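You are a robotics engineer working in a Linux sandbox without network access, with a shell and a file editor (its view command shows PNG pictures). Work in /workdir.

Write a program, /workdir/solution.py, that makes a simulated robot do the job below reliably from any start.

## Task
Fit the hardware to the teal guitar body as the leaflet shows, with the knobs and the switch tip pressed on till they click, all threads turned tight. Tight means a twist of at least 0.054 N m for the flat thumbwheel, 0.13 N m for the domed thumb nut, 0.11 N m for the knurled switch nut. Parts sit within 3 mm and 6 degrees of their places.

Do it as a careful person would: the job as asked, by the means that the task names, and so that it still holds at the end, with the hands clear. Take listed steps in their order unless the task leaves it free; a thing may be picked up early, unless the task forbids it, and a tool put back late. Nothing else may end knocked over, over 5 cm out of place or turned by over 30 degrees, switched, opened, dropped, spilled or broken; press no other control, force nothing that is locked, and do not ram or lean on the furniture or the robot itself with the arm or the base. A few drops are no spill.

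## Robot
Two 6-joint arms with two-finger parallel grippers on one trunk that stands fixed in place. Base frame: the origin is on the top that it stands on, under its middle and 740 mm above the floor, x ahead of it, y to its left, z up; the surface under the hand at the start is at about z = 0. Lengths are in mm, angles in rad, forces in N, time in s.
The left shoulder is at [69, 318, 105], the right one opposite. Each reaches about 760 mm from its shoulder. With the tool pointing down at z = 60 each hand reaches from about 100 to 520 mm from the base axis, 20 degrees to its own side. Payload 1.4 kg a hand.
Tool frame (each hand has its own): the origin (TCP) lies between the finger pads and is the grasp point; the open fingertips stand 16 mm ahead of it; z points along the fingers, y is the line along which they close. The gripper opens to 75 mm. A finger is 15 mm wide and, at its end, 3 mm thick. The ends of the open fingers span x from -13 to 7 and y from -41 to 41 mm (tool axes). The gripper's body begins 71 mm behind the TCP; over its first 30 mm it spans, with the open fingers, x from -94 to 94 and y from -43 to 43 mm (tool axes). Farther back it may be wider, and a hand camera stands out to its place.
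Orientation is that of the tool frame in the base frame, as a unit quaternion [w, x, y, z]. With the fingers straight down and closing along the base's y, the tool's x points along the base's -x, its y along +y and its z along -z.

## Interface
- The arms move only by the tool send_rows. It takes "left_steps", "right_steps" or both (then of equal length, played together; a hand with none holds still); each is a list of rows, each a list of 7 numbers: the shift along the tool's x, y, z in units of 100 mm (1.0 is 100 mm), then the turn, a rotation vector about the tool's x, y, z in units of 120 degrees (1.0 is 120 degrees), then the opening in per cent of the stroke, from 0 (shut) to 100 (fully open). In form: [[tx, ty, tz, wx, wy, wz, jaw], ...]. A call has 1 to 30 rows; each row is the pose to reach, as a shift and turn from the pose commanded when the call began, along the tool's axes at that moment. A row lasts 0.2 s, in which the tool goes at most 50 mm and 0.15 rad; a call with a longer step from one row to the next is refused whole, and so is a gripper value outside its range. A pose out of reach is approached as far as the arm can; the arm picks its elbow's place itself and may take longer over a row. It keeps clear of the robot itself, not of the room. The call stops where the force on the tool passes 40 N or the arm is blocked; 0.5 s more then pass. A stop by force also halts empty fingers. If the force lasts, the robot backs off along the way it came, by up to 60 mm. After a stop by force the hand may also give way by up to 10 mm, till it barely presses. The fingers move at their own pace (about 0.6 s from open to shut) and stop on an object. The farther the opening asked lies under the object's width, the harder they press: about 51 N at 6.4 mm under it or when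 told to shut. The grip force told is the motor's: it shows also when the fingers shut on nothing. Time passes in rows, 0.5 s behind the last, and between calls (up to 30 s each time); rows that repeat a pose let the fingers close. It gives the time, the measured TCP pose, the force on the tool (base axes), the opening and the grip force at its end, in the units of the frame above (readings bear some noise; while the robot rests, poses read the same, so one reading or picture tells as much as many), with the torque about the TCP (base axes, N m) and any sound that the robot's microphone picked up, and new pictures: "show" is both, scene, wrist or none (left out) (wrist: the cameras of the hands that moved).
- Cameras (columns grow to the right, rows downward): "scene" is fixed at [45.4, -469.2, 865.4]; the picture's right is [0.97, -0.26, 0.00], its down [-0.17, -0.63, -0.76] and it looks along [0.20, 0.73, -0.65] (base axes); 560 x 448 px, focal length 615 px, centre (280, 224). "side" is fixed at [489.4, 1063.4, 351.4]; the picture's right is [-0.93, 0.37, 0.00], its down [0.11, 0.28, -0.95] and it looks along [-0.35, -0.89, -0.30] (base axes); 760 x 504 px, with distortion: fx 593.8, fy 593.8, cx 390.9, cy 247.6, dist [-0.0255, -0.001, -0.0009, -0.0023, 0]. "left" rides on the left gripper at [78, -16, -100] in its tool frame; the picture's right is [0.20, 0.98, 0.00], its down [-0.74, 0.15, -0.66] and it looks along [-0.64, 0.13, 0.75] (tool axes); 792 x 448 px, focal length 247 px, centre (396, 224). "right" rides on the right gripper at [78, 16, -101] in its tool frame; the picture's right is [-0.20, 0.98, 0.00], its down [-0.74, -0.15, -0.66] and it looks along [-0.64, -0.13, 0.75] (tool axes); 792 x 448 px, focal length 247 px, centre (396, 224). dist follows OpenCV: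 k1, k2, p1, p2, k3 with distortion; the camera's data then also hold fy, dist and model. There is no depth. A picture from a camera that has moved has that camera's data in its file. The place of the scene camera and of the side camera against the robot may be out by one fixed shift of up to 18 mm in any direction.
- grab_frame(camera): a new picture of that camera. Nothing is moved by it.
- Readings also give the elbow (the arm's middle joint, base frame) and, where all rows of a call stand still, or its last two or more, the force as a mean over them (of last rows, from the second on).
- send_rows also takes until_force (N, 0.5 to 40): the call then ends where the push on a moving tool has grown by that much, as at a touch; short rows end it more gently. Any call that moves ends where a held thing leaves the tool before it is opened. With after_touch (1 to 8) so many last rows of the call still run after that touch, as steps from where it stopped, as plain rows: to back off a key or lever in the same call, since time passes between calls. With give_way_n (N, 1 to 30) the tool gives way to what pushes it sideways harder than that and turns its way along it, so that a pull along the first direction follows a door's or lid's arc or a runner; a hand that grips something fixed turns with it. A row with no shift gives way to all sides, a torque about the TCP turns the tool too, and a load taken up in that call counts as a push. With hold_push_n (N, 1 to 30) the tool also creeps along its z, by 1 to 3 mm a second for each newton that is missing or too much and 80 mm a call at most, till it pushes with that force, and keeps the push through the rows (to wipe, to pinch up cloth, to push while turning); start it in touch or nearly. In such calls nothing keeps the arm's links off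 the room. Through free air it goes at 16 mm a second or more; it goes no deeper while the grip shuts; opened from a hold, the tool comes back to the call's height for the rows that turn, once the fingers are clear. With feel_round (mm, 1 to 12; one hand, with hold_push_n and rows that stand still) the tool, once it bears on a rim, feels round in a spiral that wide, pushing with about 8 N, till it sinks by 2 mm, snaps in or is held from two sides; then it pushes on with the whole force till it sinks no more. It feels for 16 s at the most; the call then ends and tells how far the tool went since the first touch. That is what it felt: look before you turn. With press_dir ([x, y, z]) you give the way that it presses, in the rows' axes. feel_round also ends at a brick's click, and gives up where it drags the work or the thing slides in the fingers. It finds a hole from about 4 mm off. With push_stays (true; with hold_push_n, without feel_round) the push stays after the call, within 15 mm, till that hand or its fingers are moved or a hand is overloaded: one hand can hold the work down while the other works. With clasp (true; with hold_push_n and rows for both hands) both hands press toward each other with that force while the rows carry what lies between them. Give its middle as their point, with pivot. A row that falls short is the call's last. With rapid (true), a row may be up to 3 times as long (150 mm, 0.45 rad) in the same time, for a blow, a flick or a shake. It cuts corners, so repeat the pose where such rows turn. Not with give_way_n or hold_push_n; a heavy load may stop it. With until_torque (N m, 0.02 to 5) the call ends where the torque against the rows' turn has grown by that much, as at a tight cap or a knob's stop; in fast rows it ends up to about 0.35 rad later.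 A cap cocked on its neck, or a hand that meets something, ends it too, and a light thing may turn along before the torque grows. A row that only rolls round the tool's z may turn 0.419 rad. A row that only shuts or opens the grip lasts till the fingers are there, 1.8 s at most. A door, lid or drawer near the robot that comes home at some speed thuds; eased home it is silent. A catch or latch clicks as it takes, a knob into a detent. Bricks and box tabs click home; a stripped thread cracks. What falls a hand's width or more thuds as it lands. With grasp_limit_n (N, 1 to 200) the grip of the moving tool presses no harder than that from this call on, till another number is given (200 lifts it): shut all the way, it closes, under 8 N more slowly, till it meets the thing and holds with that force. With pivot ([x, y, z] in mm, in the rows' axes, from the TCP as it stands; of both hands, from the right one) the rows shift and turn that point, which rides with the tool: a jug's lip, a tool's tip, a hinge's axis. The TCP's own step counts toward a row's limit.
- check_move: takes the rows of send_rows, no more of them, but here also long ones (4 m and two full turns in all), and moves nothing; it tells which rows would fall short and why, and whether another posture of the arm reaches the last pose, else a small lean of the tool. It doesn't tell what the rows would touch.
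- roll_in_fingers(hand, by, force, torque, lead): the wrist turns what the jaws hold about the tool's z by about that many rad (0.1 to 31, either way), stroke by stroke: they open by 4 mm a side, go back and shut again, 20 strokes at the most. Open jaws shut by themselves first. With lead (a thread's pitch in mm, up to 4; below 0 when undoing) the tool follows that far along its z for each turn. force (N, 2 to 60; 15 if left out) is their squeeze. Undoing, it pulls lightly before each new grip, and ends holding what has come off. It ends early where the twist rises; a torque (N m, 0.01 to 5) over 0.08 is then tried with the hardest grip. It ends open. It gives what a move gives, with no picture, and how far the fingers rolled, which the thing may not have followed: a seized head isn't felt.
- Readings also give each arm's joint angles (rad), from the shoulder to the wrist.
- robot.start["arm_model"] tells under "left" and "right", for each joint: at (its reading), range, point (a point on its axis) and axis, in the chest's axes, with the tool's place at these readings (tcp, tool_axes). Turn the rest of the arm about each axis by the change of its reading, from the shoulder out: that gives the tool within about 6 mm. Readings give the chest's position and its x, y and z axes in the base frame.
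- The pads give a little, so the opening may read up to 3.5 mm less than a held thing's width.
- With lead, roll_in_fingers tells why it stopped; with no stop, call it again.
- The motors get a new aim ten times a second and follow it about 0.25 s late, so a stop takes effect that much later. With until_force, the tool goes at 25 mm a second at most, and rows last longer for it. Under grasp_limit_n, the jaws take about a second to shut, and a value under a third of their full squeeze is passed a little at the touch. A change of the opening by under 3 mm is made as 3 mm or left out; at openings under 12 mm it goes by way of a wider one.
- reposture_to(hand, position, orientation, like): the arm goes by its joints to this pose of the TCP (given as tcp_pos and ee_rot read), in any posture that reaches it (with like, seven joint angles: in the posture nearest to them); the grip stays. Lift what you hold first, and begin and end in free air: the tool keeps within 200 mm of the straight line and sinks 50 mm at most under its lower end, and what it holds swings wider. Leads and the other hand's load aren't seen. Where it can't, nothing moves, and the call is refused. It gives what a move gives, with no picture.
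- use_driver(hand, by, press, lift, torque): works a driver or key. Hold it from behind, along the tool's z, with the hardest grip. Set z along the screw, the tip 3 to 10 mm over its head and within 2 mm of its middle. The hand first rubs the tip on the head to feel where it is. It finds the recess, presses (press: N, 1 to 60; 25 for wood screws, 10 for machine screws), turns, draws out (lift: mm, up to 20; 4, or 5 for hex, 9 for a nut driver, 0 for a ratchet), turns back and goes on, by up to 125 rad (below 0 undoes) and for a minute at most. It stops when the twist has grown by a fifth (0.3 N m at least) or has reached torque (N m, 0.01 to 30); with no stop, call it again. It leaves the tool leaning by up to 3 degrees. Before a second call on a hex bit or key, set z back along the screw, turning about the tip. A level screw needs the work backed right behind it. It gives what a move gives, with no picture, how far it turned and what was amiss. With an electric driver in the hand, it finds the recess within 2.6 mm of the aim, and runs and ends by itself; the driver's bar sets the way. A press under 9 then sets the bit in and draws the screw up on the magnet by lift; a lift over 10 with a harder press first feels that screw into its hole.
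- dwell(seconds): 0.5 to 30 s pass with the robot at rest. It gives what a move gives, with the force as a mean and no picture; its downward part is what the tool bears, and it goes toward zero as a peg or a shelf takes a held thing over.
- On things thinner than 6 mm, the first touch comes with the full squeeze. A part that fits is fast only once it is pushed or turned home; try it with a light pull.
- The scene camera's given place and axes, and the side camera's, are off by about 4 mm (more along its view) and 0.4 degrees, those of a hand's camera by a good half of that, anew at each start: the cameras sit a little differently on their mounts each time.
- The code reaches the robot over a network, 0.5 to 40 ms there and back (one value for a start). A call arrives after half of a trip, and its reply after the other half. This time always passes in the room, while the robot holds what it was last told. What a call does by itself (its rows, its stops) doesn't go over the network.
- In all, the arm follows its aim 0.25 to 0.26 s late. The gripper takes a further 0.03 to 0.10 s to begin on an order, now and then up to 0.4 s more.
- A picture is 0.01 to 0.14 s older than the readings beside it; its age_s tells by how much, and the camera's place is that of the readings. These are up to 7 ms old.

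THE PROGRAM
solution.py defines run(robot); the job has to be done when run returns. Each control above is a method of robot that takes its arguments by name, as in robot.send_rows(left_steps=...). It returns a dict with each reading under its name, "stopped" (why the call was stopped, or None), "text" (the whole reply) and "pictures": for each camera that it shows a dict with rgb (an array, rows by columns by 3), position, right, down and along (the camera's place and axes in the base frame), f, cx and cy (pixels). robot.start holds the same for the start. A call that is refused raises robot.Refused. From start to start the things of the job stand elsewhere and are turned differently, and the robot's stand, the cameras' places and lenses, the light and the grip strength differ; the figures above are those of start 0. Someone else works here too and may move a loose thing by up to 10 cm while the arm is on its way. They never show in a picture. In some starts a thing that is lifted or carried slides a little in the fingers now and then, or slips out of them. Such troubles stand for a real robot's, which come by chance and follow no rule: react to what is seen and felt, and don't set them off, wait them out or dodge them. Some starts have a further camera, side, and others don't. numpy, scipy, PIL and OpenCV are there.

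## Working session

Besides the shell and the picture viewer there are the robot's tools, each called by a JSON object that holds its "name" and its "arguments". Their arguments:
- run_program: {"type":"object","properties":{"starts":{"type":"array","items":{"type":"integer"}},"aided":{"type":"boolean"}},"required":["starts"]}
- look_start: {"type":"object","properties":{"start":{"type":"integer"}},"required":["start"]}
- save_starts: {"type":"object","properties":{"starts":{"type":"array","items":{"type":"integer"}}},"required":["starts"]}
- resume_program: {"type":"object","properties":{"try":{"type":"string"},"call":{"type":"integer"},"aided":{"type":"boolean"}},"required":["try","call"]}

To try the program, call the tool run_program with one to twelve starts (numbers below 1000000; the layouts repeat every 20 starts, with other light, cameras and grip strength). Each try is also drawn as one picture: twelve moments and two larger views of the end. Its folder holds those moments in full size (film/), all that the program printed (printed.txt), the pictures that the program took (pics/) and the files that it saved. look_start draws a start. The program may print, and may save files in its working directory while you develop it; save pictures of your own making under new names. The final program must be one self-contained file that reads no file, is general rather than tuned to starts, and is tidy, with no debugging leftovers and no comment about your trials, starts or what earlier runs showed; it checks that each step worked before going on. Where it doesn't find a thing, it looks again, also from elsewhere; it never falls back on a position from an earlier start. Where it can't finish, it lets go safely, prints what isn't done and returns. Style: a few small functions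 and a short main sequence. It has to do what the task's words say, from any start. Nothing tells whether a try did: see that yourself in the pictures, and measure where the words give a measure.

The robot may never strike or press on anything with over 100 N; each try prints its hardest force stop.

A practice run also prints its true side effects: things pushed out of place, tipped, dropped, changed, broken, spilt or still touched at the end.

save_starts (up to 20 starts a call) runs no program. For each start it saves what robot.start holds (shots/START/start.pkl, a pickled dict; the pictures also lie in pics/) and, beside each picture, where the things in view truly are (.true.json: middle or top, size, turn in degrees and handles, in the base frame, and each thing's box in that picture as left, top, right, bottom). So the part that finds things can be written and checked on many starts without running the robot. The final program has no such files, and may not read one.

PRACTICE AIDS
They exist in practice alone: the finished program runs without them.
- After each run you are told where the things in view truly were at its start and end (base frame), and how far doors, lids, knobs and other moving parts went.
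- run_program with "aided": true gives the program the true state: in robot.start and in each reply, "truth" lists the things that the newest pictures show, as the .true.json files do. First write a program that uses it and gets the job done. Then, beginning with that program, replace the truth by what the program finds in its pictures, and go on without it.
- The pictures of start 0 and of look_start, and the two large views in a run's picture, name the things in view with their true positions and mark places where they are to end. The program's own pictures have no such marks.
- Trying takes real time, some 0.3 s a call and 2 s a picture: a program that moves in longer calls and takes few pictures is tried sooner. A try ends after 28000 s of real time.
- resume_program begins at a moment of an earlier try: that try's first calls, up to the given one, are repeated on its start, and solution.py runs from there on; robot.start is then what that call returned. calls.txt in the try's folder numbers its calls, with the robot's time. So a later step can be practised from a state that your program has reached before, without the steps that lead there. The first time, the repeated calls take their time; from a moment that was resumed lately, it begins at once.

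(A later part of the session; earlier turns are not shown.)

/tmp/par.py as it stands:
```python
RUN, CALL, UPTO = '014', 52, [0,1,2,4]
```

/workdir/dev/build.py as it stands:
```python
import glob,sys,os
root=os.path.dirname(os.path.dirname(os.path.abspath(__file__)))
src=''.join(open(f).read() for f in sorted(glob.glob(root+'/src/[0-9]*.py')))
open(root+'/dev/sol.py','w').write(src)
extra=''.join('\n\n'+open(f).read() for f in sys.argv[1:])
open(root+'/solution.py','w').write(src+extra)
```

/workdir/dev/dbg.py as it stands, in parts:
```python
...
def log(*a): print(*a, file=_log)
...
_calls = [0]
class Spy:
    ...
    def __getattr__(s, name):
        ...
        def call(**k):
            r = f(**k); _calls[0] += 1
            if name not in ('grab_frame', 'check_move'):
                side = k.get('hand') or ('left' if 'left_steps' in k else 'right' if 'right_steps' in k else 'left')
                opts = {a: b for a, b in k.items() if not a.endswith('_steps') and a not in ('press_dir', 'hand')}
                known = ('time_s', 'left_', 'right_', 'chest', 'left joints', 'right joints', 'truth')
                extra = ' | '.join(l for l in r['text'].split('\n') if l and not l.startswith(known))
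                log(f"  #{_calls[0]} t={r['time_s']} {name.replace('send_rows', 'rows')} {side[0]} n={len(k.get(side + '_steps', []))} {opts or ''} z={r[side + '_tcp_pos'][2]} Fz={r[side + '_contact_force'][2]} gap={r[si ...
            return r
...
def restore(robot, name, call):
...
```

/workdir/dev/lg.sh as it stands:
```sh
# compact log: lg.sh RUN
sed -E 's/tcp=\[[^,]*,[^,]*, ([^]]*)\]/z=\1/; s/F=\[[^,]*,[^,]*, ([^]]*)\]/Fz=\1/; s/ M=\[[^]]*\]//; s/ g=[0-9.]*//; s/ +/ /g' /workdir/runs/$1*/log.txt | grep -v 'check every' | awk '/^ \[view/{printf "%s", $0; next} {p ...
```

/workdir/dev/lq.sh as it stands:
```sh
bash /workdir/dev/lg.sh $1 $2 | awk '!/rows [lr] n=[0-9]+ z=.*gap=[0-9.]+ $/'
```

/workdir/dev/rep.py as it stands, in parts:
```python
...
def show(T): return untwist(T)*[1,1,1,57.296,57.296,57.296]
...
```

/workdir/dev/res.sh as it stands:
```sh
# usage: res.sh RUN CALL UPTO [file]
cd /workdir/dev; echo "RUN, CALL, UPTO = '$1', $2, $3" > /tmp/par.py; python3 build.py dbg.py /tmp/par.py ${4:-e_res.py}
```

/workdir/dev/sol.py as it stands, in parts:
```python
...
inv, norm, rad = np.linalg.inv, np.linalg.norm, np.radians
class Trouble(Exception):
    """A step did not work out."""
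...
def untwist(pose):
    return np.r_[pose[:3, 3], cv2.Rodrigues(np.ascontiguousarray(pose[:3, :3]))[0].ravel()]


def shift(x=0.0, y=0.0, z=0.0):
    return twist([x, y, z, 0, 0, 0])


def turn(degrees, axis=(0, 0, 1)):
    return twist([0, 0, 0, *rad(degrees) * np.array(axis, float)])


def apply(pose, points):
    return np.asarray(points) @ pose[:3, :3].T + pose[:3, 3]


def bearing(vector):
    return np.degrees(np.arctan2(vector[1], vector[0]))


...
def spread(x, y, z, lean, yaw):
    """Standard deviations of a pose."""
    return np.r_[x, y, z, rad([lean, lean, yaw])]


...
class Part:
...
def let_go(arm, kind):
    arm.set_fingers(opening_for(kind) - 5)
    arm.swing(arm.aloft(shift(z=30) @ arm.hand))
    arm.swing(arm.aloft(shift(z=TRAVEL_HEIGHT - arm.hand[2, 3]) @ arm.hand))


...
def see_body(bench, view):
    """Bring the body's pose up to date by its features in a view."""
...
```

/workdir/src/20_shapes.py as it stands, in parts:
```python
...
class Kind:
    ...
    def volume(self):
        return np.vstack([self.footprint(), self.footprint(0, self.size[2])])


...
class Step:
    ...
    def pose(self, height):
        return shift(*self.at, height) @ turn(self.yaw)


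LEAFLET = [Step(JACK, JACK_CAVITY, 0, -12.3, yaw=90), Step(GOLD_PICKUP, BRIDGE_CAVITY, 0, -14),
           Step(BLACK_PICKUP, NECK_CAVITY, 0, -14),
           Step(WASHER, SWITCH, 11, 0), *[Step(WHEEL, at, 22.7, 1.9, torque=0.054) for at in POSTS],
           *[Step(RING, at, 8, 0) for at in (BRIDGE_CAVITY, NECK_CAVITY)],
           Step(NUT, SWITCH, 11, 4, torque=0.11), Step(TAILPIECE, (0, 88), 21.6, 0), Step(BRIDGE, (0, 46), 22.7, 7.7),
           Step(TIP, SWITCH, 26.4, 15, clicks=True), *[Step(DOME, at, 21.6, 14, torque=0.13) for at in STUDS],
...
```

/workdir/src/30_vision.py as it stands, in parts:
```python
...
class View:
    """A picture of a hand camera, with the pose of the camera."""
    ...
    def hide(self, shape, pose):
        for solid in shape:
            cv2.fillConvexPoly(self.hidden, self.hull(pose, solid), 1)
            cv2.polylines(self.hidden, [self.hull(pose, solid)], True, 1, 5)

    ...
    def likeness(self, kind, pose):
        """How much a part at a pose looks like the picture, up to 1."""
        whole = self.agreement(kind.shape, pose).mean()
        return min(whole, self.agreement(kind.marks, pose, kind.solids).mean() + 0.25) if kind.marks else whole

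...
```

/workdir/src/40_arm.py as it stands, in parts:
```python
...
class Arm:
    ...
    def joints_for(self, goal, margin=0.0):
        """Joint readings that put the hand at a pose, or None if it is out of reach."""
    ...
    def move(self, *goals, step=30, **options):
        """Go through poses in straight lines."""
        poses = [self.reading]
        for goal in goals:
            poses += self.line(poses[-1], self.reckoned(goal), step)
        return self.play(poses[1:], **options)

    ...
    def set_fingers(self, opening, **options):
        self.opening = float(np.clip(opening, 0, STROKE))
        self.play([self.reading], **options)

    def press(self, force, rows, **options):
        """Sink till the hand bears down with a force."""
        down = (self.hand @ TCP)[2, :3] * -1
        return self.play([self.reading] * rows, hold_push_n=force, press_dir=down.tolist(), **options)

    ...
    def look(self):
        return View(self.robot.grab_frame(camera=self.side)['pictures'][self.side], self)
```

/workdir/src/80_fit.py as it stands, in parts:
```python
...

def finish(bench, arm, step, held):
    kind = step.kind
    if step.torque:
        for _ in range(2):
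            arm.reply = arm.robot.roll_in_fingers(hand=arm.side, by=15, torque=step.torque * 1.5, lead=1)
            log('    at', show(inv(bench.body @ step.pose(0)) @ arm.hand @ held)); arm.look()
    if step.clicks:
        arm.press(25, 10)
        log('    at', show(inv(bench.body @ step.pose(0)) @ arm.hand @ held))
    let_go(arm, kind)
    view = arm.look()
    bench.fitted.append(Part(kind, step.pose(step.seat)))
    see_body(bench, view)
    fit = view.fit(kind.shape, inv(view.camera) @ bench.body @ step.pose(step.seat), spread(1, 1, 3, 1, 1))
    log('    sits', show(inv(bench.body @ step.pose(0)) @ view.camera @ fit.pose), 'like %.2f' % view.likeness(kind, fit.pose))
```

```bash
cd /workdir; bash dev/lq.sh 018 330 | grep -v -E ' body | part '
```

```text
CHECKPOINT 52 0 jack plate 
 off [ 0.82 0.5 -0.07 0.07 -0.02 0.85]
 #64 t=91.5 rows l n=6 {'hold_push_n': 3} z=15.1 Fz=3.8 gap=42.1 
 landed [0.11 0.01]
 [view 6] held [ 0.6 -0.17 -10.08 -0.1 -0.41 177.84] like 0.89 sup 0.80
 ease 0.29951553597368696 0
 [view 7] held [ 0.25 -0.1 -10.08 -0.1 -0.41 177.8 ] like 0.93 sup 0.85
 off [ 1.35 0.23 1.32 0.33 -0.13 0.17]
 #83 t=109.5 rows l n=5 {'hold_push_n': 4} z=72.3 Fz=4.5 gap=25.9 
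 AT [ 1. 0.13 -0.94 0.33 -0.07 -0.19] in hand [ -0.75 -0.19 -10.08] [ 0.25 -0.1 -10.08]
 [view 12] held [ 0.27 -0.04 -10.08 -0.1 -0.41 177.99] like 0.93 sup 0.95
 off [ 0.22 -0.56 0.33 -0.01 0.06 0.02]
 #94 t=118.1 rows l n=5 {'hold_push_n': 4} z=72.2 Fz=3.4 gap=25.9 
 AT [ 0.99 0.13 -0.84 0.22 -0.25 -0.02] in hand [ -0.73 -0.13 -10.07] [ 0.27 -0.04 -10.08]
 [view 17] held [ 0.28 -0.14 -10.08 -0.1 -0.41 177.67] like 0.92 sup 0.96
 off [-0.49 -0.06 -1. -0.14 -0.09 0.07]
 #105 t=126.6 rows l n=5 {'hold_push_n': 4} z=61.7 Fz=2.5 gap=25.9 
 AT [-0.67 -0.11 9.52 -0.07 -0.14 -0.1 ] in hand [ 0.93 -0.05 -10.08] [ 0.28 -0.14 -10.08]
 #107 t=128.5 rows l n=6 {'hold_push_n': 6} z=61.5 Fz=6.0 gap=25.9 
 at [ 0.62 0.1 -9.82 -0.26 0.62 0.1 ]
CHECKPOINT 107 0 jack plate held
 sits [ 0.01 0.48 -12.44 -0.16 -0.19 0.62] like 0.95
CHECKPOINT 111 1 gold pickup 
 off [-0.06 0.5 0.27 0.18 0.01 0.25]
 #123 t=146.2 rows l n=6 {'hold_push_n': 3} z=16.2 Fz=3.4 gap=51.8 
 landed [-0.12 0.18]
 [view 28] held [ 1.59 0.1 -14.76 0.19 -0.18 -0.1 ] like 0.89 sup 0.83
 ease 0.22587451985721851 0
 [view 29] held [ 1.54 0.02 -14.76 0.19 -0.18 -0.23] like 0.92 sup 0.84
 off [ 0.48 0.48 -0.32 0.04 -0.01 -0.08]
 #141 t=163.0 rows l n=5 {'hold_push_n': 4} z=63.6 Fz=0.3 gap=37.4 
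 AT [-0.58 -0.37 12.37 0. 0.01 0.1 ] in hand [ 0.95 -0.35 -14.76] [ 1.54 0.02 -14.76]
 #143 t=164.9 rows l n=6 {'hold_push_n': 6} z=62.5 Fz=4.3 gap=37.4 
 at [ 0.24 -0.59 -13.13 -0.4 -0.08 -0.1 ]
CHECKPOINT 143 1 gold pickup held
 sits [ -0.71 0.56 -11.65 -0.01 0.57 0.08] like 0.88
CHECKPOINT 147 2 black pickup 
 off [-0.46 0.56 -0.84 -0.15 -0.05 -0.31]
 #159 t=179.8 rows l n=6 {'hold_push_n': 3} z=16.9 Fz=3.6 gap=52.6 
 landed [-0.86 0.5 ]
 [view 40] held [ -0.79 -0.29 -13.64 0.37 0.15 -0.04] like 0.83 sup 0.73
 ease 0.09846638402849339 0
 [view 41] held [ -0.45 -0.18 -13.64 0.37 0.15 0.18] like 0.79 sup 0.67
 off [-0.52 0.48 -0.07 -0.02 -0.01 -0.3 ]
 #177 t=196.2 rows l n=5 {'hold_push_n': 4} z=65.2 Fz=0.5 gap=37.4 
 AT [ 0.74 -0.03 11.39 0.3 -0.08 0.11] in hand [ 0.31 -0.14 -13.64] [ -0.45 -0.18 -13.64]
 #179 t=198.1 rows l n=6 {'hold_push_n': 6} z=64.8 Fz=4.5 gap=37.4 
 at [ -0.57 -0.44 -11.29 -1.02 -0.26 0.05]
CHECKPOINT 179 2 black pickup held
 sits [ -0.57 0.56 -12.91 -0.05 0.4 -0.15] like 0.73
CHECKPOINT 183 4 thumbwheel 
 off [-0.84 0.71 0.19 -0.06 0.11 -0. ]
 #195 t=215.7 rows l n=6 {'hold_push_n': 3} z=19.1 Fz=4.2 gap=35.3 
 landed [1.69 1.17]
 off [-0.67 0.15 0.37 0.05 0.04 -0. ]
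 #205 t=224.0 rows l n=6 {'hold_push_n': 3} z=18.7 Fz=5.0 gap=35.3 
 landed [-1.1 0.08]
 [view 56] held [ 1.1 -0.34 -0. -0.03 -0.06 -60.06] like 0.86 sup 0.69
 ease 0.32904959080887086 10
 [view 57] held [ 0.49 0.03 -0. -0.03 -0.06 -60.06] like 0.67 sup 0.57
 off [-0.13 0.23 -0.2 0.16 0.02 -0.38]
 #221 t=238.5 rows l n=5 {'hold_push_n': 4} z=70.6 Fz=1.1 gap=19.8 
 AT [ 0.47 -0.32 -10.01 0.05 -0.08 0.43] in hand [ 0.43 -0.52 -0. ] [ 0.49 0.03 -0. ]
 #223 t=240.3 rows l n=6 {'hold_push_n': 6} z=65.0 Fz=5.4 gap=19.8 
 at [-0.84 0. 4. -0.14 0.18 -0.49]
 #224 t=242.1 rows l n=6 {'hold_push_n': 6} z=64.8 Fz=7.4 gap=19.8 
 at [-1.24 -0.88 4.25 -0.52 -0.27 -0.55]
CHECKPOINT 224 4 thumbwheel held
 #225 t=308.1 roll_in_fingers l n=0 {'by': 15, 'torque': 0.081, 'lead': 1} z=68.1 Fz=1.5 gap=74.9 fingers rolled: 6.109 | strokes: 3
 at [ -2.45 5.79 9.91 1.08 -1.61 162.89]
 [view 62] #227 t=374.5 roll_in_fingers l n=0 {'by': 15, 'torque': 0.081, 'lead': 1} z=67.5 Fz=2.4 gap=74.2 fingers rolled: 0.855 | strokes: 2
 at [ -8.37 9.17 9.54 0.99 -1.38 154.99]
 sits [-0.78 -0.99 1.21 0.18 -0.16 0. ] like 0.63
CHECKPOINT 232 5 thumbwheel 
```

```bash
cd /workdir && cat > dev/e_screw.py <<'E'
def run(robot):
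    robot = Spy(robot)
    bench, (k, side, held) = restore(robot, RUN, CALL)
    step = LEAFLET[k]; kind = step.kind; arm = next(a for a in bench.arms if a.side == side)
    def tell():
        r = robot.grab_frame(camera=arm.side); v = View(r['pictures'][arm.side], arm); v.hide([kind.volume()], inv(arm.mount) @ held); see_body(bench, v)
        t = r.get('truth'); t = t if isinstance(t, list) else t.get('things', t)
        log('   T', [(x['centre'], x['yaw']) for x in t if x['centre'][2] > 44 and ('wheel' in x['name'] or 'nut' in x['name'])], 'hand', show(inv(bench.body @ step.pose(0)) @ arm.hand), 'M', arm.reply[side + '_wrist_torque'], 'F', arm.force, 'grip', arm.reply[side + '_grasp_force'])
    try:
        tell()
        z = (inv(bench.body) @ arm.hand)[2, 3]
        out = bearing(arm.hand[:2, 3] - arm.foot)
        at = lambda roll, z: shift(*apply(bench.body, [*step.at, z])) @ turn(out + roll)
        for stroke in range(7):
            arm.set_fingers(kind.size[1] + 9)
            now = bearing(arm.hand[:3, 0]) - out
            arm.move(*[at(r, z) for r in np.linspace(now, 100, int(abs(100 - now) / 7.8) + 2)[1:]])
            tell()
            arm.set_fingers(0, grasp_limit_n=15)
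            arm.move(*[at(r, z) for r in np.linspace(100, -100, 27)[1:]], until_torque=0.06)
            tell()
            if arm.reply['stopped']: log(arm.reply['text'])
        let_go(arm, kind)
    except Exception: log(traceback.format_exc())
E
bash dev/res.sh 018 224 5 e_screw.py
```

```text
(no output)
```

{"name": "resume_program", "arguments": {"try": "018_start0", "call": 224, "aided": true}}

```text
start 0: the program ran to its end; ended at 347 s after 46 calls; force stops 0; side effects: none; picture: runs/019_start0/film.png
truly, at the start (base frame, mm): open black pickup middle [230.0, 325.0, 13.0], turned -34.0 degrees; cream pickup ring middle [375.0, 330.0, 4.0], turned 0.0 degrees; covered gold pickup middle [306.0, 317.0, 13.0], turned -7.0 degrees; cream pickup ring middle [455.0, 327.0, 4.0], turned 12.0 degrees; saddle bridge middle [495.0, 496.0, 7.0], turned -2.0 degrees; tailpiece middle [549.0, 496.0, 7.0], turned 5.0 degrees; jack plate middle [441.0, 422.0, 9.0], turned -64.0 degrees; cream switch washer middle [271.0, 415.0, 2.0], turned -67.0 degrees; flat thumbwheel middle [151.0, 505.0, 3.0], turned -61.0 degrees; domed thumb nut middle [251.0, 536.0, 7.0], turned -86.0 degrees; flat thumbwheel middle [210.0, 513.0, 3.0], turned -62.0 degrees; domed thumb nut middle [176.0, 430.0, 7.0], turned -87.0 degrees; black knob middle [294.0, 551.0, 8.0], turned -86.0 degrees; black knob middle [359.0, 473.0, 8.0], turned -71.0 degrees; orange knob middle [288.0, 484.0, 8.0], turned -87.0 degrees; orange knob middle [140.0, 306.0, 8.0], turned -126.0 degrees
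truly, at the end (base frame, mm): open black pickup middle [345.0, -10.0, 42.0], turned -90.0 degrees; cream pickup ring middle [375.0, 330.0, 4.0], turned 0.0 degrees; covered gold pickup middle [345.0, 66.0, 42.0], turned -90.0 degrees; cream pickup ring middle [455.0, 327.0, 4.0], turned 12.0 degrees; saddle bridge middle [495.0, 496.0, 7.0], turned -2.0 degrees; tailpiece middle [549.0, 496.0, 7.0], turned 5.0 degrees; jack plate middle [267.0, 33.0, 40.0], turned -89.0 degrees; cream switch washer middle [271.0, 415.0, 2.0], turned -67.0 degrees; flat thumbwheel middle [151.0, 505.0, 3.0], turned -61.0 degrees; domed thumb nut middle [251.0, 536.0, 7.0], turned -86.0 degrees; flat thumbwheel middle [308.0, 111.0, 48.0], turned -54.0 degrees; domed thumb nut middle [176.0, 430.0, 7.0], turned -87.0 degrees; black knob middle [294.0, 551.0, 8.0], turned -86.0 degrees; black knob middle [359.0, 473.0, 8.0], turned -71.0 degrees; orange knob middle [288.0, 484.0, 8.0], turned -87.0 degrees; orange knob middle [140.0, 306.0, 8.0], turned -126.0 degrees
```

```bash
cd /workdir; bash dev/lq.sh 019 300 | grep -v -E ' body | part |^right|^chest|^left_|^time_s|^left joints|^truth' | head -70
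```

```text
 T [([308.0, 111.0, 50.0], -54.0)] hand [-0.57 -0.82 4.4 0.08 0.23 69.56] M [0.06, -0.09, 0.05] F [ 1.4 -0.2 6.9] grip 50.9
 T [([308.0, 111.0, 50.0], -54.0)] hand [-0.74 -1.31 0.27 -0.84 0.27 63.02] M [0.07, 0.06, 0.04] F [-0.6 -1.2 2.4] grip 0.2
 #229 t=246.1 rows l n=1 {'grasp_limit_n': 15} z=60.2 Fz=2.9 gap=20.2 
 #230 t=256.2 rows l n=27 {'until_torque': 0.06} z=59.6 Fz=2.6 gap=20.2 
 T [([308.0, 111.0, 50.0], 110.0)] hand [ 1.46 1.27 0.17 -0.04 0.36 -137.1 ] M [0.03, 0.05, 0.05] F [ 2.7 -3.4 2.6] grip 10.4
 T [([308.0, 111.0, 50.0], 109.0)] hand [ 0.59 -2.45 1.23 -0.63 -0.02 61.91] M [0.0, 0.01, -0.02] F [ 1.8 -0.5 0.4] grip 0.1
 #235 t=264.6 rows l n=1 {'grasp_limit_n': 15} z=61.8 Fz=-0.2 gap=20.2 
 #236 t=274.4 rows l n=26 {'until_torque': 0.06} z=60.6 Fz=-0.1 gap=20.2 
 T [([308.0, 111.0, 49.0], -90.0)] hand [ 1.23 1.01 1.19 -0.4 -0.28 -136.45] M [-0.03, 0.04, 0.04] F [ 0.4 -1.5 -0.1] grip 9.2
 T [([308.0, 111.0, 49.0], -90.0)] hand [ 1.38 -1.55 8.13 -0.88 -0.6 61.81] M [0.03, 0.03, -0.03] F [ 0.3 0.2 -0.3] grip 0.1
 #241 t=282.6 rows l n=1 {'grasp_limit_n': 15} z=69.1 Fz=0.7 gap=19.8 
 #242 t=290.1 rows l n=26 {'until_torque': 0.06} z=66.1 Fz=3.8 gap=19.8 
 T [([308.0, 111.0, 49.0], 59.0)] hand [ 0.38 0.13 6.81 -0.4 -0.43 -136.53] M [-0.06, 0.04, 0.06] F [ 0.2 -1. 3.8] grip 9.4
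 T [([308.0, 111.0, 49.0], 59.0)] hand [ 0.37 2.18 1.3 0.03 -0.19 61.7 ] M [-0.04, -0.04, -0.03] F [-2.2 0.4 -0.8] grip 0.1
 #247 t=298.7 rows l n=1 {'grasp_limit_n': 15} z=62.2 Fz=0.3 gap=20.2 
 #248 t=306.9 rows l n=26 {'until_torque': 0.06} z=60.9 Fz=1.2 gap=20.2 
 T [([308.0, 111.0, 49.0], -140.0)] hand [ -1.41 -1.43 1.47 -0.68 -0.08 -137.24] M [-0.07, -0.04, 0.07] F [ 1.2 -2.4 1.2] grip 11.2
 T [([308.0, 111.0, 49.0], -140.0)] hand [-0.12 1.48 5.65 -0.44 -0.4 61.85] M [0.01, 0.02, -0.04] F [-0.6 -0.7 -1.1] grip 0.0
 #253 t=315.3 rows l n=1 {'grasp_limit_n': 15} z=67.0 Fz=0.1 gap=20.2 
 #254 t=324.4 rows l n=26 {'until_torque': 0.06} z=64.8 Fz=1.5 gap=19.8 
 T [([308.0, 111.0, 48.0], 25.0)] hand [ -0.57 -0.7 5.68 -0.38 -0.73 -137.05] M [0.0, 0.04, 0.06] F [ 0. -0.7 1.5] grip 14.3
 T [([308.0, 111.0, 48.0], 25.0)] hand [ 1.45 1.3 5.35 -0.32 -0.04 62.06] M [0.01, 0.03, -0.02] F [ 2.3 -1.3 0.1] grip 0.0
 #259 t=332.8 rows l n=1 {'grasp_limit_n': 15} z=66.1 Fz=1.5 gap=20.2 
 #260 t=337.4 rows l n=26 {'until_torque': 0.06} z=65.7 Fz=1.1 gap=19.8 stopped in row 10 (left hand): the torque grew by the amount asked; the commanded pose is now the measured one
 T [([308.0, 111.0, 48.0], -48.0)] hand [ 1.84 -0.28 5.18 -0.76 -0.68 -9.1 ] M [-0.03, 0.01, -0.03] F [ 2.3 -1.6 1.1] grip 10.5
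stopped in row 10 (left hand): the torque grew by the amount asked; the commanded pose is now the measured one
 T [([308.0, 111.0, 48.0], -48.0)] hand [-1.36 -1.43 4.51 -0.54 0.18 62.32] M [0.01, -0.01, -0.08] F [-0.2 -1.2 0.4] grip 0.0
 #265 t=342.5 rows l n=1 {'grasp_limit_n': 15} z=65.2 Fz=-0.3 gap=19.8 
 #266 t=344.0 rows l n=26 {'until_torque': 0.06} z=65.4 Fz=0.8 gap=19.8 stopped in row 3 (left hand): the torque grew by the amount asked; the commanded pose is now the measured one
 T [([308.0, 111.0, 48.0], -54.0)] hand [-0.36 -0.23 4.6 -0.31 0.38 47.2 ] M [0.05, -0.01, -0.05] F [ 1. -0.7 0.8] grip 10.4
stopped in row 3 (left hand): the torque grew by the amount asked; the commanded pose is now the measured one
```

```bash
cd /workdir
cat > dev/e_strip.py <<'E'
def run(robot):
    robot = Spy(robot)
    bench, (k, side, held) = restore(robot, RUN, CALL); _calls[0] = 267
    step = LEAFLET[k]; kind = step.kind; arm = next(a for a in bench.arms if a.side == side); arm.opening = 0
    def tell():
        r = robot.grab_frame(camera=arm.side)
        t = r.get('truth'); t = t if isinstance(t, list) else t.get('things', t)
        log('   T', [(x['centre'], x['yaw']) for x in t if x['centre'][2] > 44 and ('wheel' in x['name'] or 'nut' in x['name'] or 'gold' in x['name'])], 'hand', show(inv(bench.body @ step.pose(0)) @ arm.hand)[5], 'M', arm.reply[side + '_wrist_torque'], 'grip', arm.reply[side + '_grasp_force'])
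    try:
        arm.set_fingers(0, grasp_limit_n=200); tell()
        for torque in (0.06, 0.08, 0.12, 0.16, 0.22, 0.3, 0.4, 0.55, 0.7):
            H = arm.hand
            arm.move(*[H @ turn(-r) for r in np.arange(1.5, 30, 1.5)], until_torque=torque); tell()
        let_go(arm, kind)
    except Exception: log(traceback.format_exc())
E
bash dev/res.sh 018 224 5 e_strip.py; tail -6 runs/019*/calls.txt
```

```text
265 342.5 s send_rows
266 344.0 s send_rows
267 344.0 s grab_frame
268 345.0 s send_rows
269 345.8 s send_rows
270 346.6 s send_rows
```

{"name": "resume_program", "arguments": {"try": "019_start0", "call": 267, "aided": true}}

```text
start 0: the program ran to its end; ended at 366 s after 23 calls; force stops 0; side effects: none; picture: runs/020_start0/film.png
truly, at the start (base frame, mm): open black pickup middle [230.0, 325.0, 13.0], turned -34.0 degrees; cream pickup ring middle [375.0, 330.0, 4.0], turned 0.0 degrees; covered gold pickup middle [306.0, 317.0, 13.0], turned -7.0 degrees; cream pickup ring middle [455.0, 327.0, 4.0], turned 12.0 degrees; saddle bridge middle [495.0, 496.0, 7.0], turned -2.0 degrees; tailpiece middle [549.0, 496.0, 7.0], turned 5.0 degrees; jack plate middle [441.0, 422.0, 9.0], turned -64.0 degrees; cream switch washer middle [271.0, 415.0, 2.0], turned -67.0 degrees; flat thumbwheel middle [151.0, 505.0, 3.0], turned -61.0 degrees; domed thumb nut middle [251.0, 536.0, 7.0], turned -86.0 degrees; flat thumbwheel middle [210.0, 513.0, 3.0], turned -62.0 degrees; domed thumb nut middle [176.0, 430.0, 7.0], turned -87.0 degrees; black knob middle [294.0, 551.0, 8.0], turned -86.0 degrees; black knob middle [359.0, 473.0, 8.0], turned -71.0 degrees; orange knob middle [288.0, 484.0, 8.0], turned -87.0 degrees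; orange knob middle [140.0, 306.0, 8.0], turned -126.0 degrees
truly, at the end (base frame, mm): open black pickup middle [345.0, -10.0, 42.0], turned -90.0 degrees; cream pickup ring middle [375.0, 330.0, 4.0], turned 0.0 degrees; covered gold pickup middle [345.0, 66.0, 42.0], turned -90.0 degrees; cream pickup ring middle [455.0, 327.0, 4.0], turned 12.0 degrees; saddle bridge middle [495.0, 496.0, 7.0], turned -2.0 degrees; tailpiece middle [549.0, 496.0, 7.0], turned 5.0 degrees; jack plate middle [267.0, 33.0, 40.0], turned -89.0 degrees; cream switch washer middle [271.0, 415.0, 2.0], turned -67.0 degrees; flat thumbwheel middle [151.0, 505.0, 3.0], turned -61.0 degrees; domed thumb nut middle [251.0, 536.0, 7.0], turned -86.0 degrees; flat thumbwheel middle [308.0, 111.0, 48.0], turned -54.0 degrees; domed thumb nut middle [176.0, 430.0, 7.0], turned -87.0 degrees; black knob middle [294.0, 551.0, 8.0], turned -86.0 degrees; black knob middle [359.0, 473.0, 8.0], turned -71.0 degrees; orange knob middle [288.0, 484.0, 8.0], turned -87.0 degrees; orange knob middle [140.0, 306.0, 8.0], turned -126.0 degrees
```

```bash
cd /workdir; bash dev/lq.sh 020 300 | sed 's/; the commanded pose is now the measured one//' | head -40
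```

```text
 #268 t=345.3 rows l n=1 {'grasp_limit_n': 200} z=65.3 Fz=-0.4 gap=19.4 
 T [([308.0, 111.0, 48.0], -54.0)] hand 47.27887739911286 M [-0.06, -0.1, 0.02] grip 50.7
 #270 t=346.3 rows l n=19 {'until_torque': 0.06} z=65.3 Fz=-0.7 gap=19.4 stopped in row 2 (left hand): the torque grew by the amount asked
 T [([308.0, 111.0, 48.0], -54.0)] hand 47.39354592217362 M [-0.06, -0.03, -0.03] grip 50.5
 #272 t=347.4 rows l n=19 {'until_torque': 0.08} z=65.3 Fz=0.2 gap=19.4 stopped in row 3 (left hand): the torque grew by the amount asked
 T [([308.0, 111.0, 48.0], -54.0)] hand 47.39357395049727 M [-0.1, -0.04, 0.05] grip 50.7
 #274 t=348.5 rows l n=19 {'until_torque': 0.12} z=65.3 Fz=0.4 gap=19.4 stopped in row 3 (left hand): the torque grew by the amount asked
 T [([308.0, 111.0, 48.0], -54.0)] hand 47.45089827775084 M [-0.14, -0.09, 0.03] grip 50.7
 #276 t=349.6 rows l n=19 {'until_torque': 0.16} z=65.3 Fz=-0.2 gap=19.4 stopped in row 3 (left hand): the torque grew by the amount asked
 T [([308.0, 111.0, 48.0], -54.0)] hand 47.45088532768406 M [-0.09, -0.07, 0.04] grip 51.6
 #278 t=350.8 rows l n=19 {'until_torque': 0.22} z=65.4 Fz=0.4 gap=19.4 stopped in row 3 (left hand): the torque grew by the amount asked
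 T [([308.0, 111.0, 48.0], -54.0)] hand 47.278756514422206 M [-0.07, -0.06, 0.05] grip 51.1
 #280 t=352.1 rows l n=19 {'until_torque': 0.3} z=65.4 Fz=0.0 gap=19.4 stopped in row 3 (left hand): the torque grew by the amount asked
 T [([308.0, 111.0, 48.0], -54.0)] hand 46.99293400630204 M [-0.07, -0.09, 0.08] grip 50.8
 #282 t=353.5 rows l n=19 {'until_torque': 0.4} z=65.4 Fz=-0.2 gap=19.4 stopped in row 4 (left hand): the torque grew by the amount asked
 T [([308.0, 111.0, 48.0], -54.0)] hand 45.90401540694998 M [-0.01, -0.02, 0.06] grip 51.5
 #284 t=358.8 rows l n=19 {'until_torque': 0.55} z=65.6 Fz=0.8 gap=19.1 
 T [([308.0, 111.0, 48.0], -54.0)] hand 19.266616777165375 M [-0.05, 0.03, 0.4] grip 50.1
 #286 t=363.2 rows l n=19 {'until_torque': 0.7} z=65.3 Fz=0.8 gap=19.1 
 T [([308.0, 111.0, 48.0], -54.0)] hand -9.723901964441714 M [-0.06, -0.06, 0.34] grip 50.1
```

```bash
cd /workdir
python3 - <<'E'
s=open('src/80_fit.py').read()
a=s.index('def finish')
s=s[:a]+'''def stroke_of(bench, arm, step):
    """The longest clockwise series of hand poses round a nut that an arm can go through."""
    centre = apply(bench.body, [*step.at, step.seat + 1.5])
    poses = [shift(*centre) @ turn(bearing(centre[:2] - arm.foot) + roll) for roll in np.arange(112, -113, -7)]
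    runs = itertools.groupby(poses, key=lambda pose: arm.joints_for(pose, 0.025) is not None)
    return max((list(run) for reachable, run in runs if reachable), key=len, default=[])


def turn_through(arm, poses, **options):
    """Roll the hand through poses; returns the degrees that it went clockwise."""
    before = arm.joints[5]
    arm.move(*poses, **options)
    return np.degrees(abs(arm.joints[5] - before))


def screw(bench, arm, step):
    """Run a nut down its thread, stroke by stroke, and tighten it."""
    turned = 0
    while turned < 7 * 360:
        stroke = stroke_of(bench, arm, step)
        here = np.argmin([norm(untwist(inv(pose) @ arm.hand)[3:]) for pose in stroke])
        arm.set_fingers(step.kind.size[1] + 8)
        arm.move(*stroke[here::-1])
        for _ in range(3):
            view = arm.look()
            view.hide([step.kind.volume()], inv(view.camera) @ bench.body @ step.pose(step.seat + 1))
            see_body(bench, view)
            stroke = stroke_of(bench, arm, step)
            off = (inv(stroke[0]) @ arm.hand)[:3, 3]
            log('    off', off)
            if abs(off).max() < 1.4:
                break
            arm.move(stroke[0], step=1.5)
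        arm.set_fingers(0)
        last = turn_through(arm, stroke[1:], until_torque=1.6 * step.torque + 0.05)
        turned += last
        log('    turned', last, turned, arm.reply[arm.side + '_wrist_torque'], show(inv(bench.body @ step.pose(0)) @ arm.hand))
        if arm.reply['stopped'] and last < 15:
            return
    raise Trouble(f'the {step.kind.name} does not get tight')


def finish(bench, arm, step, held):
    kind = step.kind
    if step.torque:
        screw(bench, arm, step)
    if step.clicks:
        for force in (12, 20, 30):
            arm.press(force, 8)
            view = arm.look(); view.hide([kind.volume()], inv(arm.mount) @ held); see_body(bench, view)
            log('    at', show(inv(bench.body @ step.pose(0)) @ arm.hand @ held))
    let_go(arm, kind)
    view = arm.look()
    bench.fitted.append(Part(kind, step.pose(step.seat)))
    see_body(bench, view)
    fit = view.fit(kind.shape, inv(view.camera) @ bench.body @ step.pose(step.seat), spread(1, 1, 3, 1, 1))
    log('    sits', show(inv(bench.body @ step.pose(0)) @ view.camera @ fit.pose), 'like %.2f' % view.likeness(kind, fit.pose))
'''
open('src/80_fit.py','w').write(s)
s=open('dev/dbg.py').read()
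s=s.replace("{extra}\")","{extra.replace('; the commanded pose is now the measured one', '')}\")")
open('dev/dbg.py','w').write(s)
E
bash dev/res.sh 018 224 "[3,5,6,7,8,9,10,11,12,13,14,15,16,17]"
```

```text
(no output)
```

{"name": "resume_program", "arguments": {"try": "018_start0", "call": 224}}

```text
start 0: the program ran to its end; ended at 1610 s after 1035 calls; force stops 1, the hardest at 40 N; side effects: hw body is still touched; picture: runs/021_start0/film.png
truly, at the start (base frame, mm): open black pickup middle [230.0, 325.0, 13.0], turned -34.0 degrees; cream pickup ring middle [375.0, 330.0, 4.0], turned 0.0 degrees; covered gold pickup middle [306.0, 317.0, 13.0], turned -7.0 degrees; cream pickup ring middle [455.0, 327.0, 4.0], turned 12.0 degrees; saddle bridge middle [495.0, 496.0, 7.0], turned -2.0 degrees; tailpiece middle [549.0, 496.0, 7.0], turned 5.0 degrees; jack plate middle [441.0, 422.0, 9.0], turned -64.0 degrees; cream switch washer middle [271.0, 415.0, 2.0], turned -67.0 degrees; flat thumbwheel middle [151.0, 505.0, 3.0], turned -61.0 degrees; domed thumb nut middle [251.0, 536.0, 7.0], turned -86.0 degrees; flat thumbwheel middle [210.0, 513.0, 3.0], turned -62.0 degrees; domed thumb nut middle [176.0, 430.0, 7.0], turned -87.0 degrees; black knob middle [294.0, 551.0, 8.0], turned -86.0 degrees; black knob middle [359.0, 473.0, 8.0], turned -71.0 degrees; orange knob middle [288.0, 484.0, 8.0], turned -87.0 degrees; orange knob middle [140.0, 306.0, 8.0], turned -126.0 degrees
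truly, at the end (base frame, mm): open black pickup middle [346.0, -11.0, 42.0], turned -90.0 degrees; cream pickup ring middle [346.0, -11.0, 47.0], turned -90.0 degrees; covered gold pickup middle [345.0, 64.0, 42.0], turned -90.0 degrees; cream pickup ring middle [345.0, 65.0, 47.0], turned 90.0 degrees; saddle bridge middle [345.0, 111.0, 58.0], turned 90.0 degrees; tailpiece middle [346.0, 153.0, 50.0], turned 90.0 degrees; jack plate middle [269.0, 32.0, 40.0], turned -89.0 degrees; cream switch washer middle [418.0, -25.0, 45.0], turned -101.0 degrees; flat thumbwheel middle [383.0, 110.0, 48.0], turned -48.0 degrees; domed thumb nut middle [305.0, 202.0, 52.0], turned -27.0 degrees; flat thumbwheel middle [309.0, 110.0, 48.0], turned -50.0 degrees; domed thumb nut middle [176.0, 430.0, 7.0], turned -87.0 degrees; black knob middle [294.0, 551.0, 8.0], turned -86.0 degrees; black knob middle [359.0, 473.0, 8.0], turned -71.0 degrees; orange knob middle [288.0, 484.0, 8.0], turned -87.0 degrees; orange knob middle [140.0, 306.0, 8.0], turned -126.0 degrees
```

```bash
cd /workdir; bash dev/lq.sh 021 230 | sed -E 's/^ (\[view [0-9]+\]) (body|part) .*/\1/' | grep -v -E '^ (body|part) |^ off \[[^ ]* *[^ ]* *[^ ]* *[^ ]*\]$|^\[view [0-9]+\]$' | sed -E "s/\{'until_torque': [0-9.]+\}//; s/'hold_push_n'/push/; s/stopped in row ([0-9]+) \([a-z]+ hand\)/stop\1/; s/: the torque grew by the amount asked/ TQ/" > /tmp/l.txt; wc /tmp/l.txt; grep -v -E 'rows . n=[0-9]+  z=.*gap=[0-9.]+ $' /tmp/l.txt | awk '/turned/{n++; if (n>4 && !tq) next} {tq=/TQ/; print}' | head -170
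```

```text
  472  5700 32378 /tmp/l.txt
 turned 207.3534260578449 207.3534260578449 [-0.2, -0.08, 0.04] [ 1.2 1.17 4.3 0.69 -0.1 -148.53]
 turned 208.098271191515 415.4516972493599 [0.06, 0.07, 0.01] [ 1.22 0.92 5.5 0.05 -0.44 -148.73]
 off [ 0.36 0.27 -0.9 ]
 turned 208.04097541200193 623.4926726613618 [-0.16, 0.05, 0.05] [ 0.52 0.29 4.06 -0.25 -0.14 -148.69]
 turned 207.3534260578449 830.8460987192067 [-0.09, 0.04, 0.06] [ 0.13 -0.26 4.85 -0.19 -0.13 -148.31]
 #270 t=336.9 rows l n=30  z=62.3 Fz=0.2 gap=19.4 stop27 TQ
 turned 168.67877488651436 999.524873605721 [0.01, 0.05, -0.02] [ -0.77 -1.34 3.96 -0.96 -0.79 -108.63]
 #275 t=346.2 rows l n=30  z=64.2 Fz=0.5 gap=19.8 stop2 TQ
 turned 1.0886198107485714 1000.6134934164696 [-0.01, -0.22, -0.07] [-0.46 0.43 3.48 -0.14 0.31 73.72]
 sits [ 0.05 0.98 0.22 -0.19 0.01 0.01] like 0.60
CHECKPOINT 279 3 washer 
 off [-0.59 0.33 0.29 -0.06 0. -0.25]
 #291 t=365.7 rows l n=6 {push: 3} z=16.9 Fz=3.8 gap=47.5 
 landed [0.52 0.77]
 [view 19] held [ -0.09 -0.06 -0.01 0.03 0.13 -29.69] like 0.83 sup 0.92
 #301 t=376.4 rows l n=8 {push: 3} z=22.5 Fz=3.9 gap=32.0 
 check right hand would fall short: row 1, 2, 3 (row 1: the arm would meet the other arm; short by 160.0 mm and 0.541
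 off [ 0.68 -0.63 1.19 0.01 -0.17 -0.17]
 #317 t=395.4 rows r n=6 {push: 3} z=18.8 Fz=3.1 gap=47.9 
 landed [ 3.5 -1.35]
 off [-0.73 -0.03 -0.62 -0.2 0.52 0.23]
 #327 t=403.9 rows r n=6 {push: 3} z=18.8 Fz=3.6 gap=47.9 
 landed [ 1.12 -0.75]
 [view 29] held [ -1.24 -0.12 -0.01 0.16 -0.04 -75.35] like 0.71 sup 0.76
 ease 0.20591317902315276 70
 [view 30] held [ -1.18 -0.07 -0.01 0.16 -0.04 -75.35] like 0.93 sup 0.97
 off [-0.42 -0.4 -0.76 -0.16 0.22 0.22]
 #343 t=418.2 rows r n=5 {push: 4} z=65.0 Fz=1.0 gap=32.0 
 AT [ 0.14 0.8 -0.59 0.05 0.27 -0.3 ] in hand [-0.37 -0.01 -0.01] [-1.18 -0.07 -0.01]
 #345 t=420.1 rows r n=6 {push: 6} z=64.3 Fz=4.9 gap=32.0 
 at [ 0.87 -0.25 -0.13 0.59 -0.5 0.3 ]
CHECKPOINT 345 3 washer held
 sits [-0.2 0.7 -1.68 -0.53 -0.38 0.05] like 0.70
CHECKPOINT 349 5 thumbwheel 
 off [-0.26 0.26 -0.98 0.07 -0.19 -0.08]
 #362 t=440.4 rows l n=6 {push: 3} z=19.5 Fz=4.6 gap=35.3 
 landed [1.85 0.69]
 [view 41] held [ -1.39 -0.09 -0.02 -0.23 0.24 -60.09] like 0.77 sup 0.81
 ease 0.2757586656109763 10
 [view 42] held [ -1.41 -0.21 -0.02 -0.23 0.24 -60.09] like 0.66 sup 0.81
 off [ 0.99 0.4 -1.55 0.16 0.07 -0.06]
 #378 t=454.9 rows l n=5 {push: 4} z=71.1 Fz=0.0 gap=19.8 
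 AT [ 0.03 -0.73 -10.67 0.23 -0.14 0.06] in hand [-2.09 -0.6 -0.02] [-1.41 -0.21 -0.02]
 #380 t=456.8 rows l n=6 {push: 6} z=64.7 Fz=5.4 gap=19.8 
 at [ 0.21 0.18 4.02 -0.45 -0.07 -0.18]
 #381 t=458.6 rows l n=6 {push: 6} z=64.4 Fz=7.7 gap=19.8 
 at [ 0.13 0.22 3.37 -0.55 -0.03 -0.12]
CHECKPOINT 381 5 thumbwheel held
 off [ 0.14 -0.28 0.1 ]
 #433 t=555.2 rows l n=30  z=62.6 Fz=-0.2 gap=19.8 stop29 TQ
 turned 181.97139573354946 1025.5371575046606 [0.0, 0.04, -0.06] [ -0.89 -1.05 4.72 -0.73 -0.73 -113.16]
 #438 t=565.0 rows l n=30  z=63.0 Fz=0.5 gap=19.4 stop2 TQ
 turned 1.6042818263663066 1027.141439331027 [0.0, -0.15, -0.01] [-0.1 0.8 2.24 0.25 0.42 80.18]
 sits [-0.09 0.98 0.19 -0.11 -0.03 0. ] like 0.42
CHECKPOINT 442 6 ring 
 off [ 0.47 0.62 0.39 0.36 -0.09 0.02]
 #454 t=581.1 rows l n=6 {push: 3} z=15.0 Fz=3.4 gap=61.6 
 landed [0.08 0.35]
 [view 68] held [ -0.21 -0.47 -0.01 0.19 0.74 179.86] like 0.87 sup 0.78
 ease 0.2593744028346383 180
 [view 69] held [ -0.24 -0.3 -0.01 0.19 0.74 179.86] like 0.89 sup 0.78
 off [ 0.39 -0.12 0.89 -0.13 0.12 0.09]
 #470 t=595.8 rows l n=5 {push: 4} z=61.7 Fz=4.3 gap=46.4 
 AT [ 0.27 -0.04 -0.62 -0.17 -0.09 -0.08] in hand [-0.51 -0.26 -0.01] [-0.24 -0.3 -0.01]
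 #472 t=597.6 rows l n=6 {push: 6} z=61.3 Fz=5.7 gap=46.4 
 at [ 0.79 -0.42 0.69 -0.54 -0.6 0.08]
CHECKPOINT 472 6 ring held
 sits [-0.97 0.54 0.71 0.32 0.73 0.22] like 0.95
CHECKPOINT 476 7 ring 
 off [-0.2 0.03 -0.73 0.06 -0.03 0.11]
 #488 t=612.9 rows l n=6 {push: 3} z=16.5 Fz=3.7 gap=62.3 
 landed [-0.68 -0.19]
 [view 80] held [ 1.15 0.36 -0.01 0.05 0.05 0.6 ] like 0.87 sup 0.84
 ease 0.12374963660921212 0
 [view 81] held [ 1.13 0.43 -0.01 0.05 0.05 0.59] like 0.88 sup 0.88
 off [ 0.88 0.54 0.7 -0.03 -0.23 0.04]
 #504 t=627.8 rows l n=5 {push: 4} z=63.8 Fz=3.2 gap=46.4 
 AT [-1.02 -0.68 -1.26 0.2 0.34 -0.03] in hand [ 0.12 -0.26 -0. ] [ 1.13 0.43 -0.01]
 #506 t=629.7 rows l n=6 {push: 6} z=63.8 Fz=5.3 gap=46.4 
 at [ 0.63 0.72 0.66 -0.4 -0.46 0.15]
CHECKPOINT 506 7 ring held
 sits [ 0.57 1.14 0.29 0.01 0.7 -0.19] like 0.96
CHECKPOINT 510 8 switch nut 
 off [ 1.18 0.18 0.99 0.08 -0.27 0.06]
 #522 t=648.9 rows l n=6 {push: 3} z=16.5 Fz=3.1 gap=33.1 
 landed [1.63 0.41]
 [view 92] held [ -1.67 0.02 -0.02 -0.11 0.26 -14.94] like 0.93 sup 1.00
 #532 t=660.1 rows l n=8 {push: 3} z=21.7 Fz=3.5 gap=18.4 
 check right hand would fall short: row 1, 2, 3 (row 1: the arm would meet the other arm; short by 171.0 mm and 0.559
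 off [ 0.36 -0.72 0.32 -0.1 -0.05 0. ]
 #548 t=678.7 rows r n=6 {push: 3} z=18.8 Fz=3.7 gap=33.1 
 landed [ 3.05 -1.15]
 off [-0.56 -0.17 0.13 0.02 0.11 0. ]
 #558 t=687.0 rows r n=6 {push: 3} z=18.5 Fz=4.0 gap=33.1 
 landed [-0.7 -0.72]
 [view 102] held [ 0.69 -0.05 -0.01 -0.05 0.04 -75. ] like 0.95 sup 1.00
 ease 0.19863277360054 70
 [view 103] held [ 0.71 -0.15 -0.01 -0.05 0.04 -75. ] like 0.91 sup 1.00
 off [0.26 0.66 0.5 0.11 0.1 0.04]
 #574 t=701.2 rows r n=5 {push: 4} z=73.9 Fz=4.5 gap=18.4 
 AT [-0.35 -0.46 -9.22 0.09 0.34 -0.25] in hand [ 0.18 0.01 -0.01] [ 0.71 -0.15 -0.01]
 [view 108] held [ 1.33 -0.07 -0.01 -0.05 0.04 -75. ] like 0.64 sup 0.59
 off [-1. -0.46 -0.82 0.05 0.14 0.06]
 #585 t=709.7 rows r n=5 {push: 4} z=75.3 Fz=3.9 gap=18.4 
 AT [ 0.77 0.8 -10.3 0.19 -0.12 -0.14] in hand [ 2.26 -0.59 -0. ] [ 1.33 -0.07 -0.01]
 [view 113] held [ 1.36 -0.04 -0.01 -0.05 0.04 -75. ] like 0.78 sup 0.93
 off [ 2.06 -0.24 -0.77 0.27 -0.03 0.71]
 #596 t=718.3 rows r n=5 {push: 4} z=74.1 Fz=1.5 gap=18.4 
 AT [-0.21 -0.74 -9.35 0.31 0.12 -0.78] in hand [ 0.55 -0.06 -0.01] [ 1.36 -0.04 -0.01]
 [view 118] held [ 1.45 -0.11 -0.01 -0.05 0.04 -75. ] like 0.88 sup 0.89
 off [-0.47 -1.34 2.51 -0.49 -0.01 0.13]
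 #607 t=726.8 rows r n=5 {push: 4} z=74.3 Fz=1.7 gap=18.4 
 AT [ -0.38 -0.5 -10.31 -0.08 0.34 -0.14] in hand [ 0.9 0.07 -0. ] [ 1.45 -0.11 -0.01]
 #610 t=729.8 rows r n=6 {push: 6} z=75.7 Fz=1.9 gap=18.4 
 at [ 2.7 0.62 11.48 0.39 -0.16 -0.27]
 #611 t=731.6 rows r n=6 {push: 6} z=75.4 Fz=4.3 gap=18.4 
 at [ 2.77 0.19 10.86 0.66 -0.61 -0.27]
CHECKPOINT 611 8 switch nut held
 off [ 1.26 -1.01 0.8 ]
 #845 t=1024.5 rows r n=10  z=68.4 Fz=1.4 gap=18.4 stop8 TQ
 turned 49.50355349930312 2108.9430523175342 [-0.01, -0.03, -0.06] [-0.32 1.15 4.79 0.19 -0.1 99.64]
 #850 t=1030.0 rows r n=11  z=69.0 Fz=0.8 gap=18.7 stop2 TQ
 turned 2.5210142985756243 2111.46406661611 [-0.03, 0.03, -0.09] [ -1.04 0.4 4.7 0.24 -0.09 147.62]
 sits [ 0.19 -0.5 3.74 0.06 0.04 -0. ] like 0.93
CHECKPOINT 854 9 tailpiece 
 off [-0.76 0.18 0.2 -0. -0.19 -0.01]
 #868 t=1049.8 rows l n=6 {push: 3} z=18.9 Fz=3.8 gap=32.4 
 landed [5.33 0.79]
 off [-0.44 -1.25 -1.59 -0.24 -0.2 -0.12]
 #878 t=1058.0 rows l n=6 {push: 3} z=18.8 Fz=2.3 gap=32.4 
 landed [ 1.08 -1.03]
 [view 205] held [ 25.93 -2.06 1.06 4.16 -11.59 -178.92] like 0.62 sup 0.58
 #888 t=1070.2 rows l n=8 {push: 3} z=19.7 Fz=1.1 gap=17.3 
 off [ 0.42 0.77 -0.46 -0.02 -0.12 0.33]
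 #903 t=1083.3 rows l n=6 {push: 3} z=18.5 Fz=3.6 gap=32.4 
 landed [1.3 0.91]
 [view 211] held [ -1.29 -0.22 -0.01 -0.18 0.03 -179.86] like 0.83 sup 0.71
 ease 0.298476018790337 180
 [view 212] held [ -3.34 -0.5 -0.01 -0.18 0.03 -179.73] like 0.91 sup 0.74
 off [ 0.06 -0.86 3.37 -0.24 0.06 -0.12]
 #919 t=1097.2 rows l n=5 {push: 4} z=85.7 Fz=4.0 gap=17.3 
 AT [ -0.13 -0.84 -26.95 -0.38 0.08 0.04] in hand [-3.25 0.16 -0. ] [-3.34 -0.5 -0.01]
 [view 217] held [ -3.04 -0.46 -0.01 -0.18 0.03 -179.71] like 0.93 sup 0.71
 off [-0.7 0.19 -0.64 0.17 0.12 0.03]
 #930 t=1105.6 rows l n=5 {push: 4} z=69.1 Fz=0.0 gap=17.3 
 AT [-0.82 0.36 -9.71 -0.09 0.39 0.03] in hand [-2.29 -0.83 -0. ] [-3.04 -0.46 -0.01]
 #932 t=1107.5 rows l n=6 {push: 6} z=65.9 Fz=4.4 gap=17.3 
 at [-1.28 -0.11 6.91 -0.21 0.13 -0.14]
 #933 t=1109.2 rows l n=6 {push: 6} z=65.5 Fz=5.5 gap=17.3 
 at [-0.9 -0.28 6.33 -0.25 0.03 -0.14]
CHECKPOINT 933 9 tailpiece held
 sits [ 0.13 0.67 0.66 0.21 1.07 -0.07] like 0.91
CHECKPOINT 937 10 bridge 
 off [-0.48 -1.24 -1.17 -0.25 -0.4 0.16]
 #949 t=1124.5 rows l n=6 {push: 3} z=15.9 Fz=3.4 gap=27.4 
 landed [-0.97 -0.49]
 [view 228] held [ 0.92 -0.09 -0.04 0.53 -0.14 179.1 ] like 0.66 sup 0.53
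 ease 0.2568675105039957 180
 [view 229] held [ 0.42 -0.62 -0.04 0.53 -0.14 178.89] like 0.86 sup 0.54
 off [ 0.14 -0.23 0.46 -1.15 0.74 -0.02]
 #965 t=1138.9 rows l n=5 {push: 4} z=71.1 Fz=0.8 gap=13.0 
 AT [ 0.09 -0.98 -11.17 -1.41 0.71 0.08] in hand [ 0.21 0.09 -0.02] [ 0.42 -0.62 -0.04]
 #967 t=1140.8 rows l n=6 {push: 6} z=70.6 Fz=5.6 gap=13.0 
 at [ 0.35 -0.39 10.59 -1.66 0.25 -0.03]
CHECKPOINT 967 10 bridge held
 sits [0.74 0.23 7.52 0.1 0.42 0.37] like 0.79
CHECKPOINT 971 11 switch tip 
 check right hand would fall short: row 1, 2, 3 (row 1: joint 6 at its end (1 is at the shoulder); short by 290.0 mm 
 check right hand would fall short: row 1, 2, 3 (row 1: the arm would meet the other arm; short by 45.0 mm and 0.052 
 check left hand would fall short: row 2, 3 (row 2: the arm would meet the robot's body; short by 15.0 mm and 0.0 rad
```

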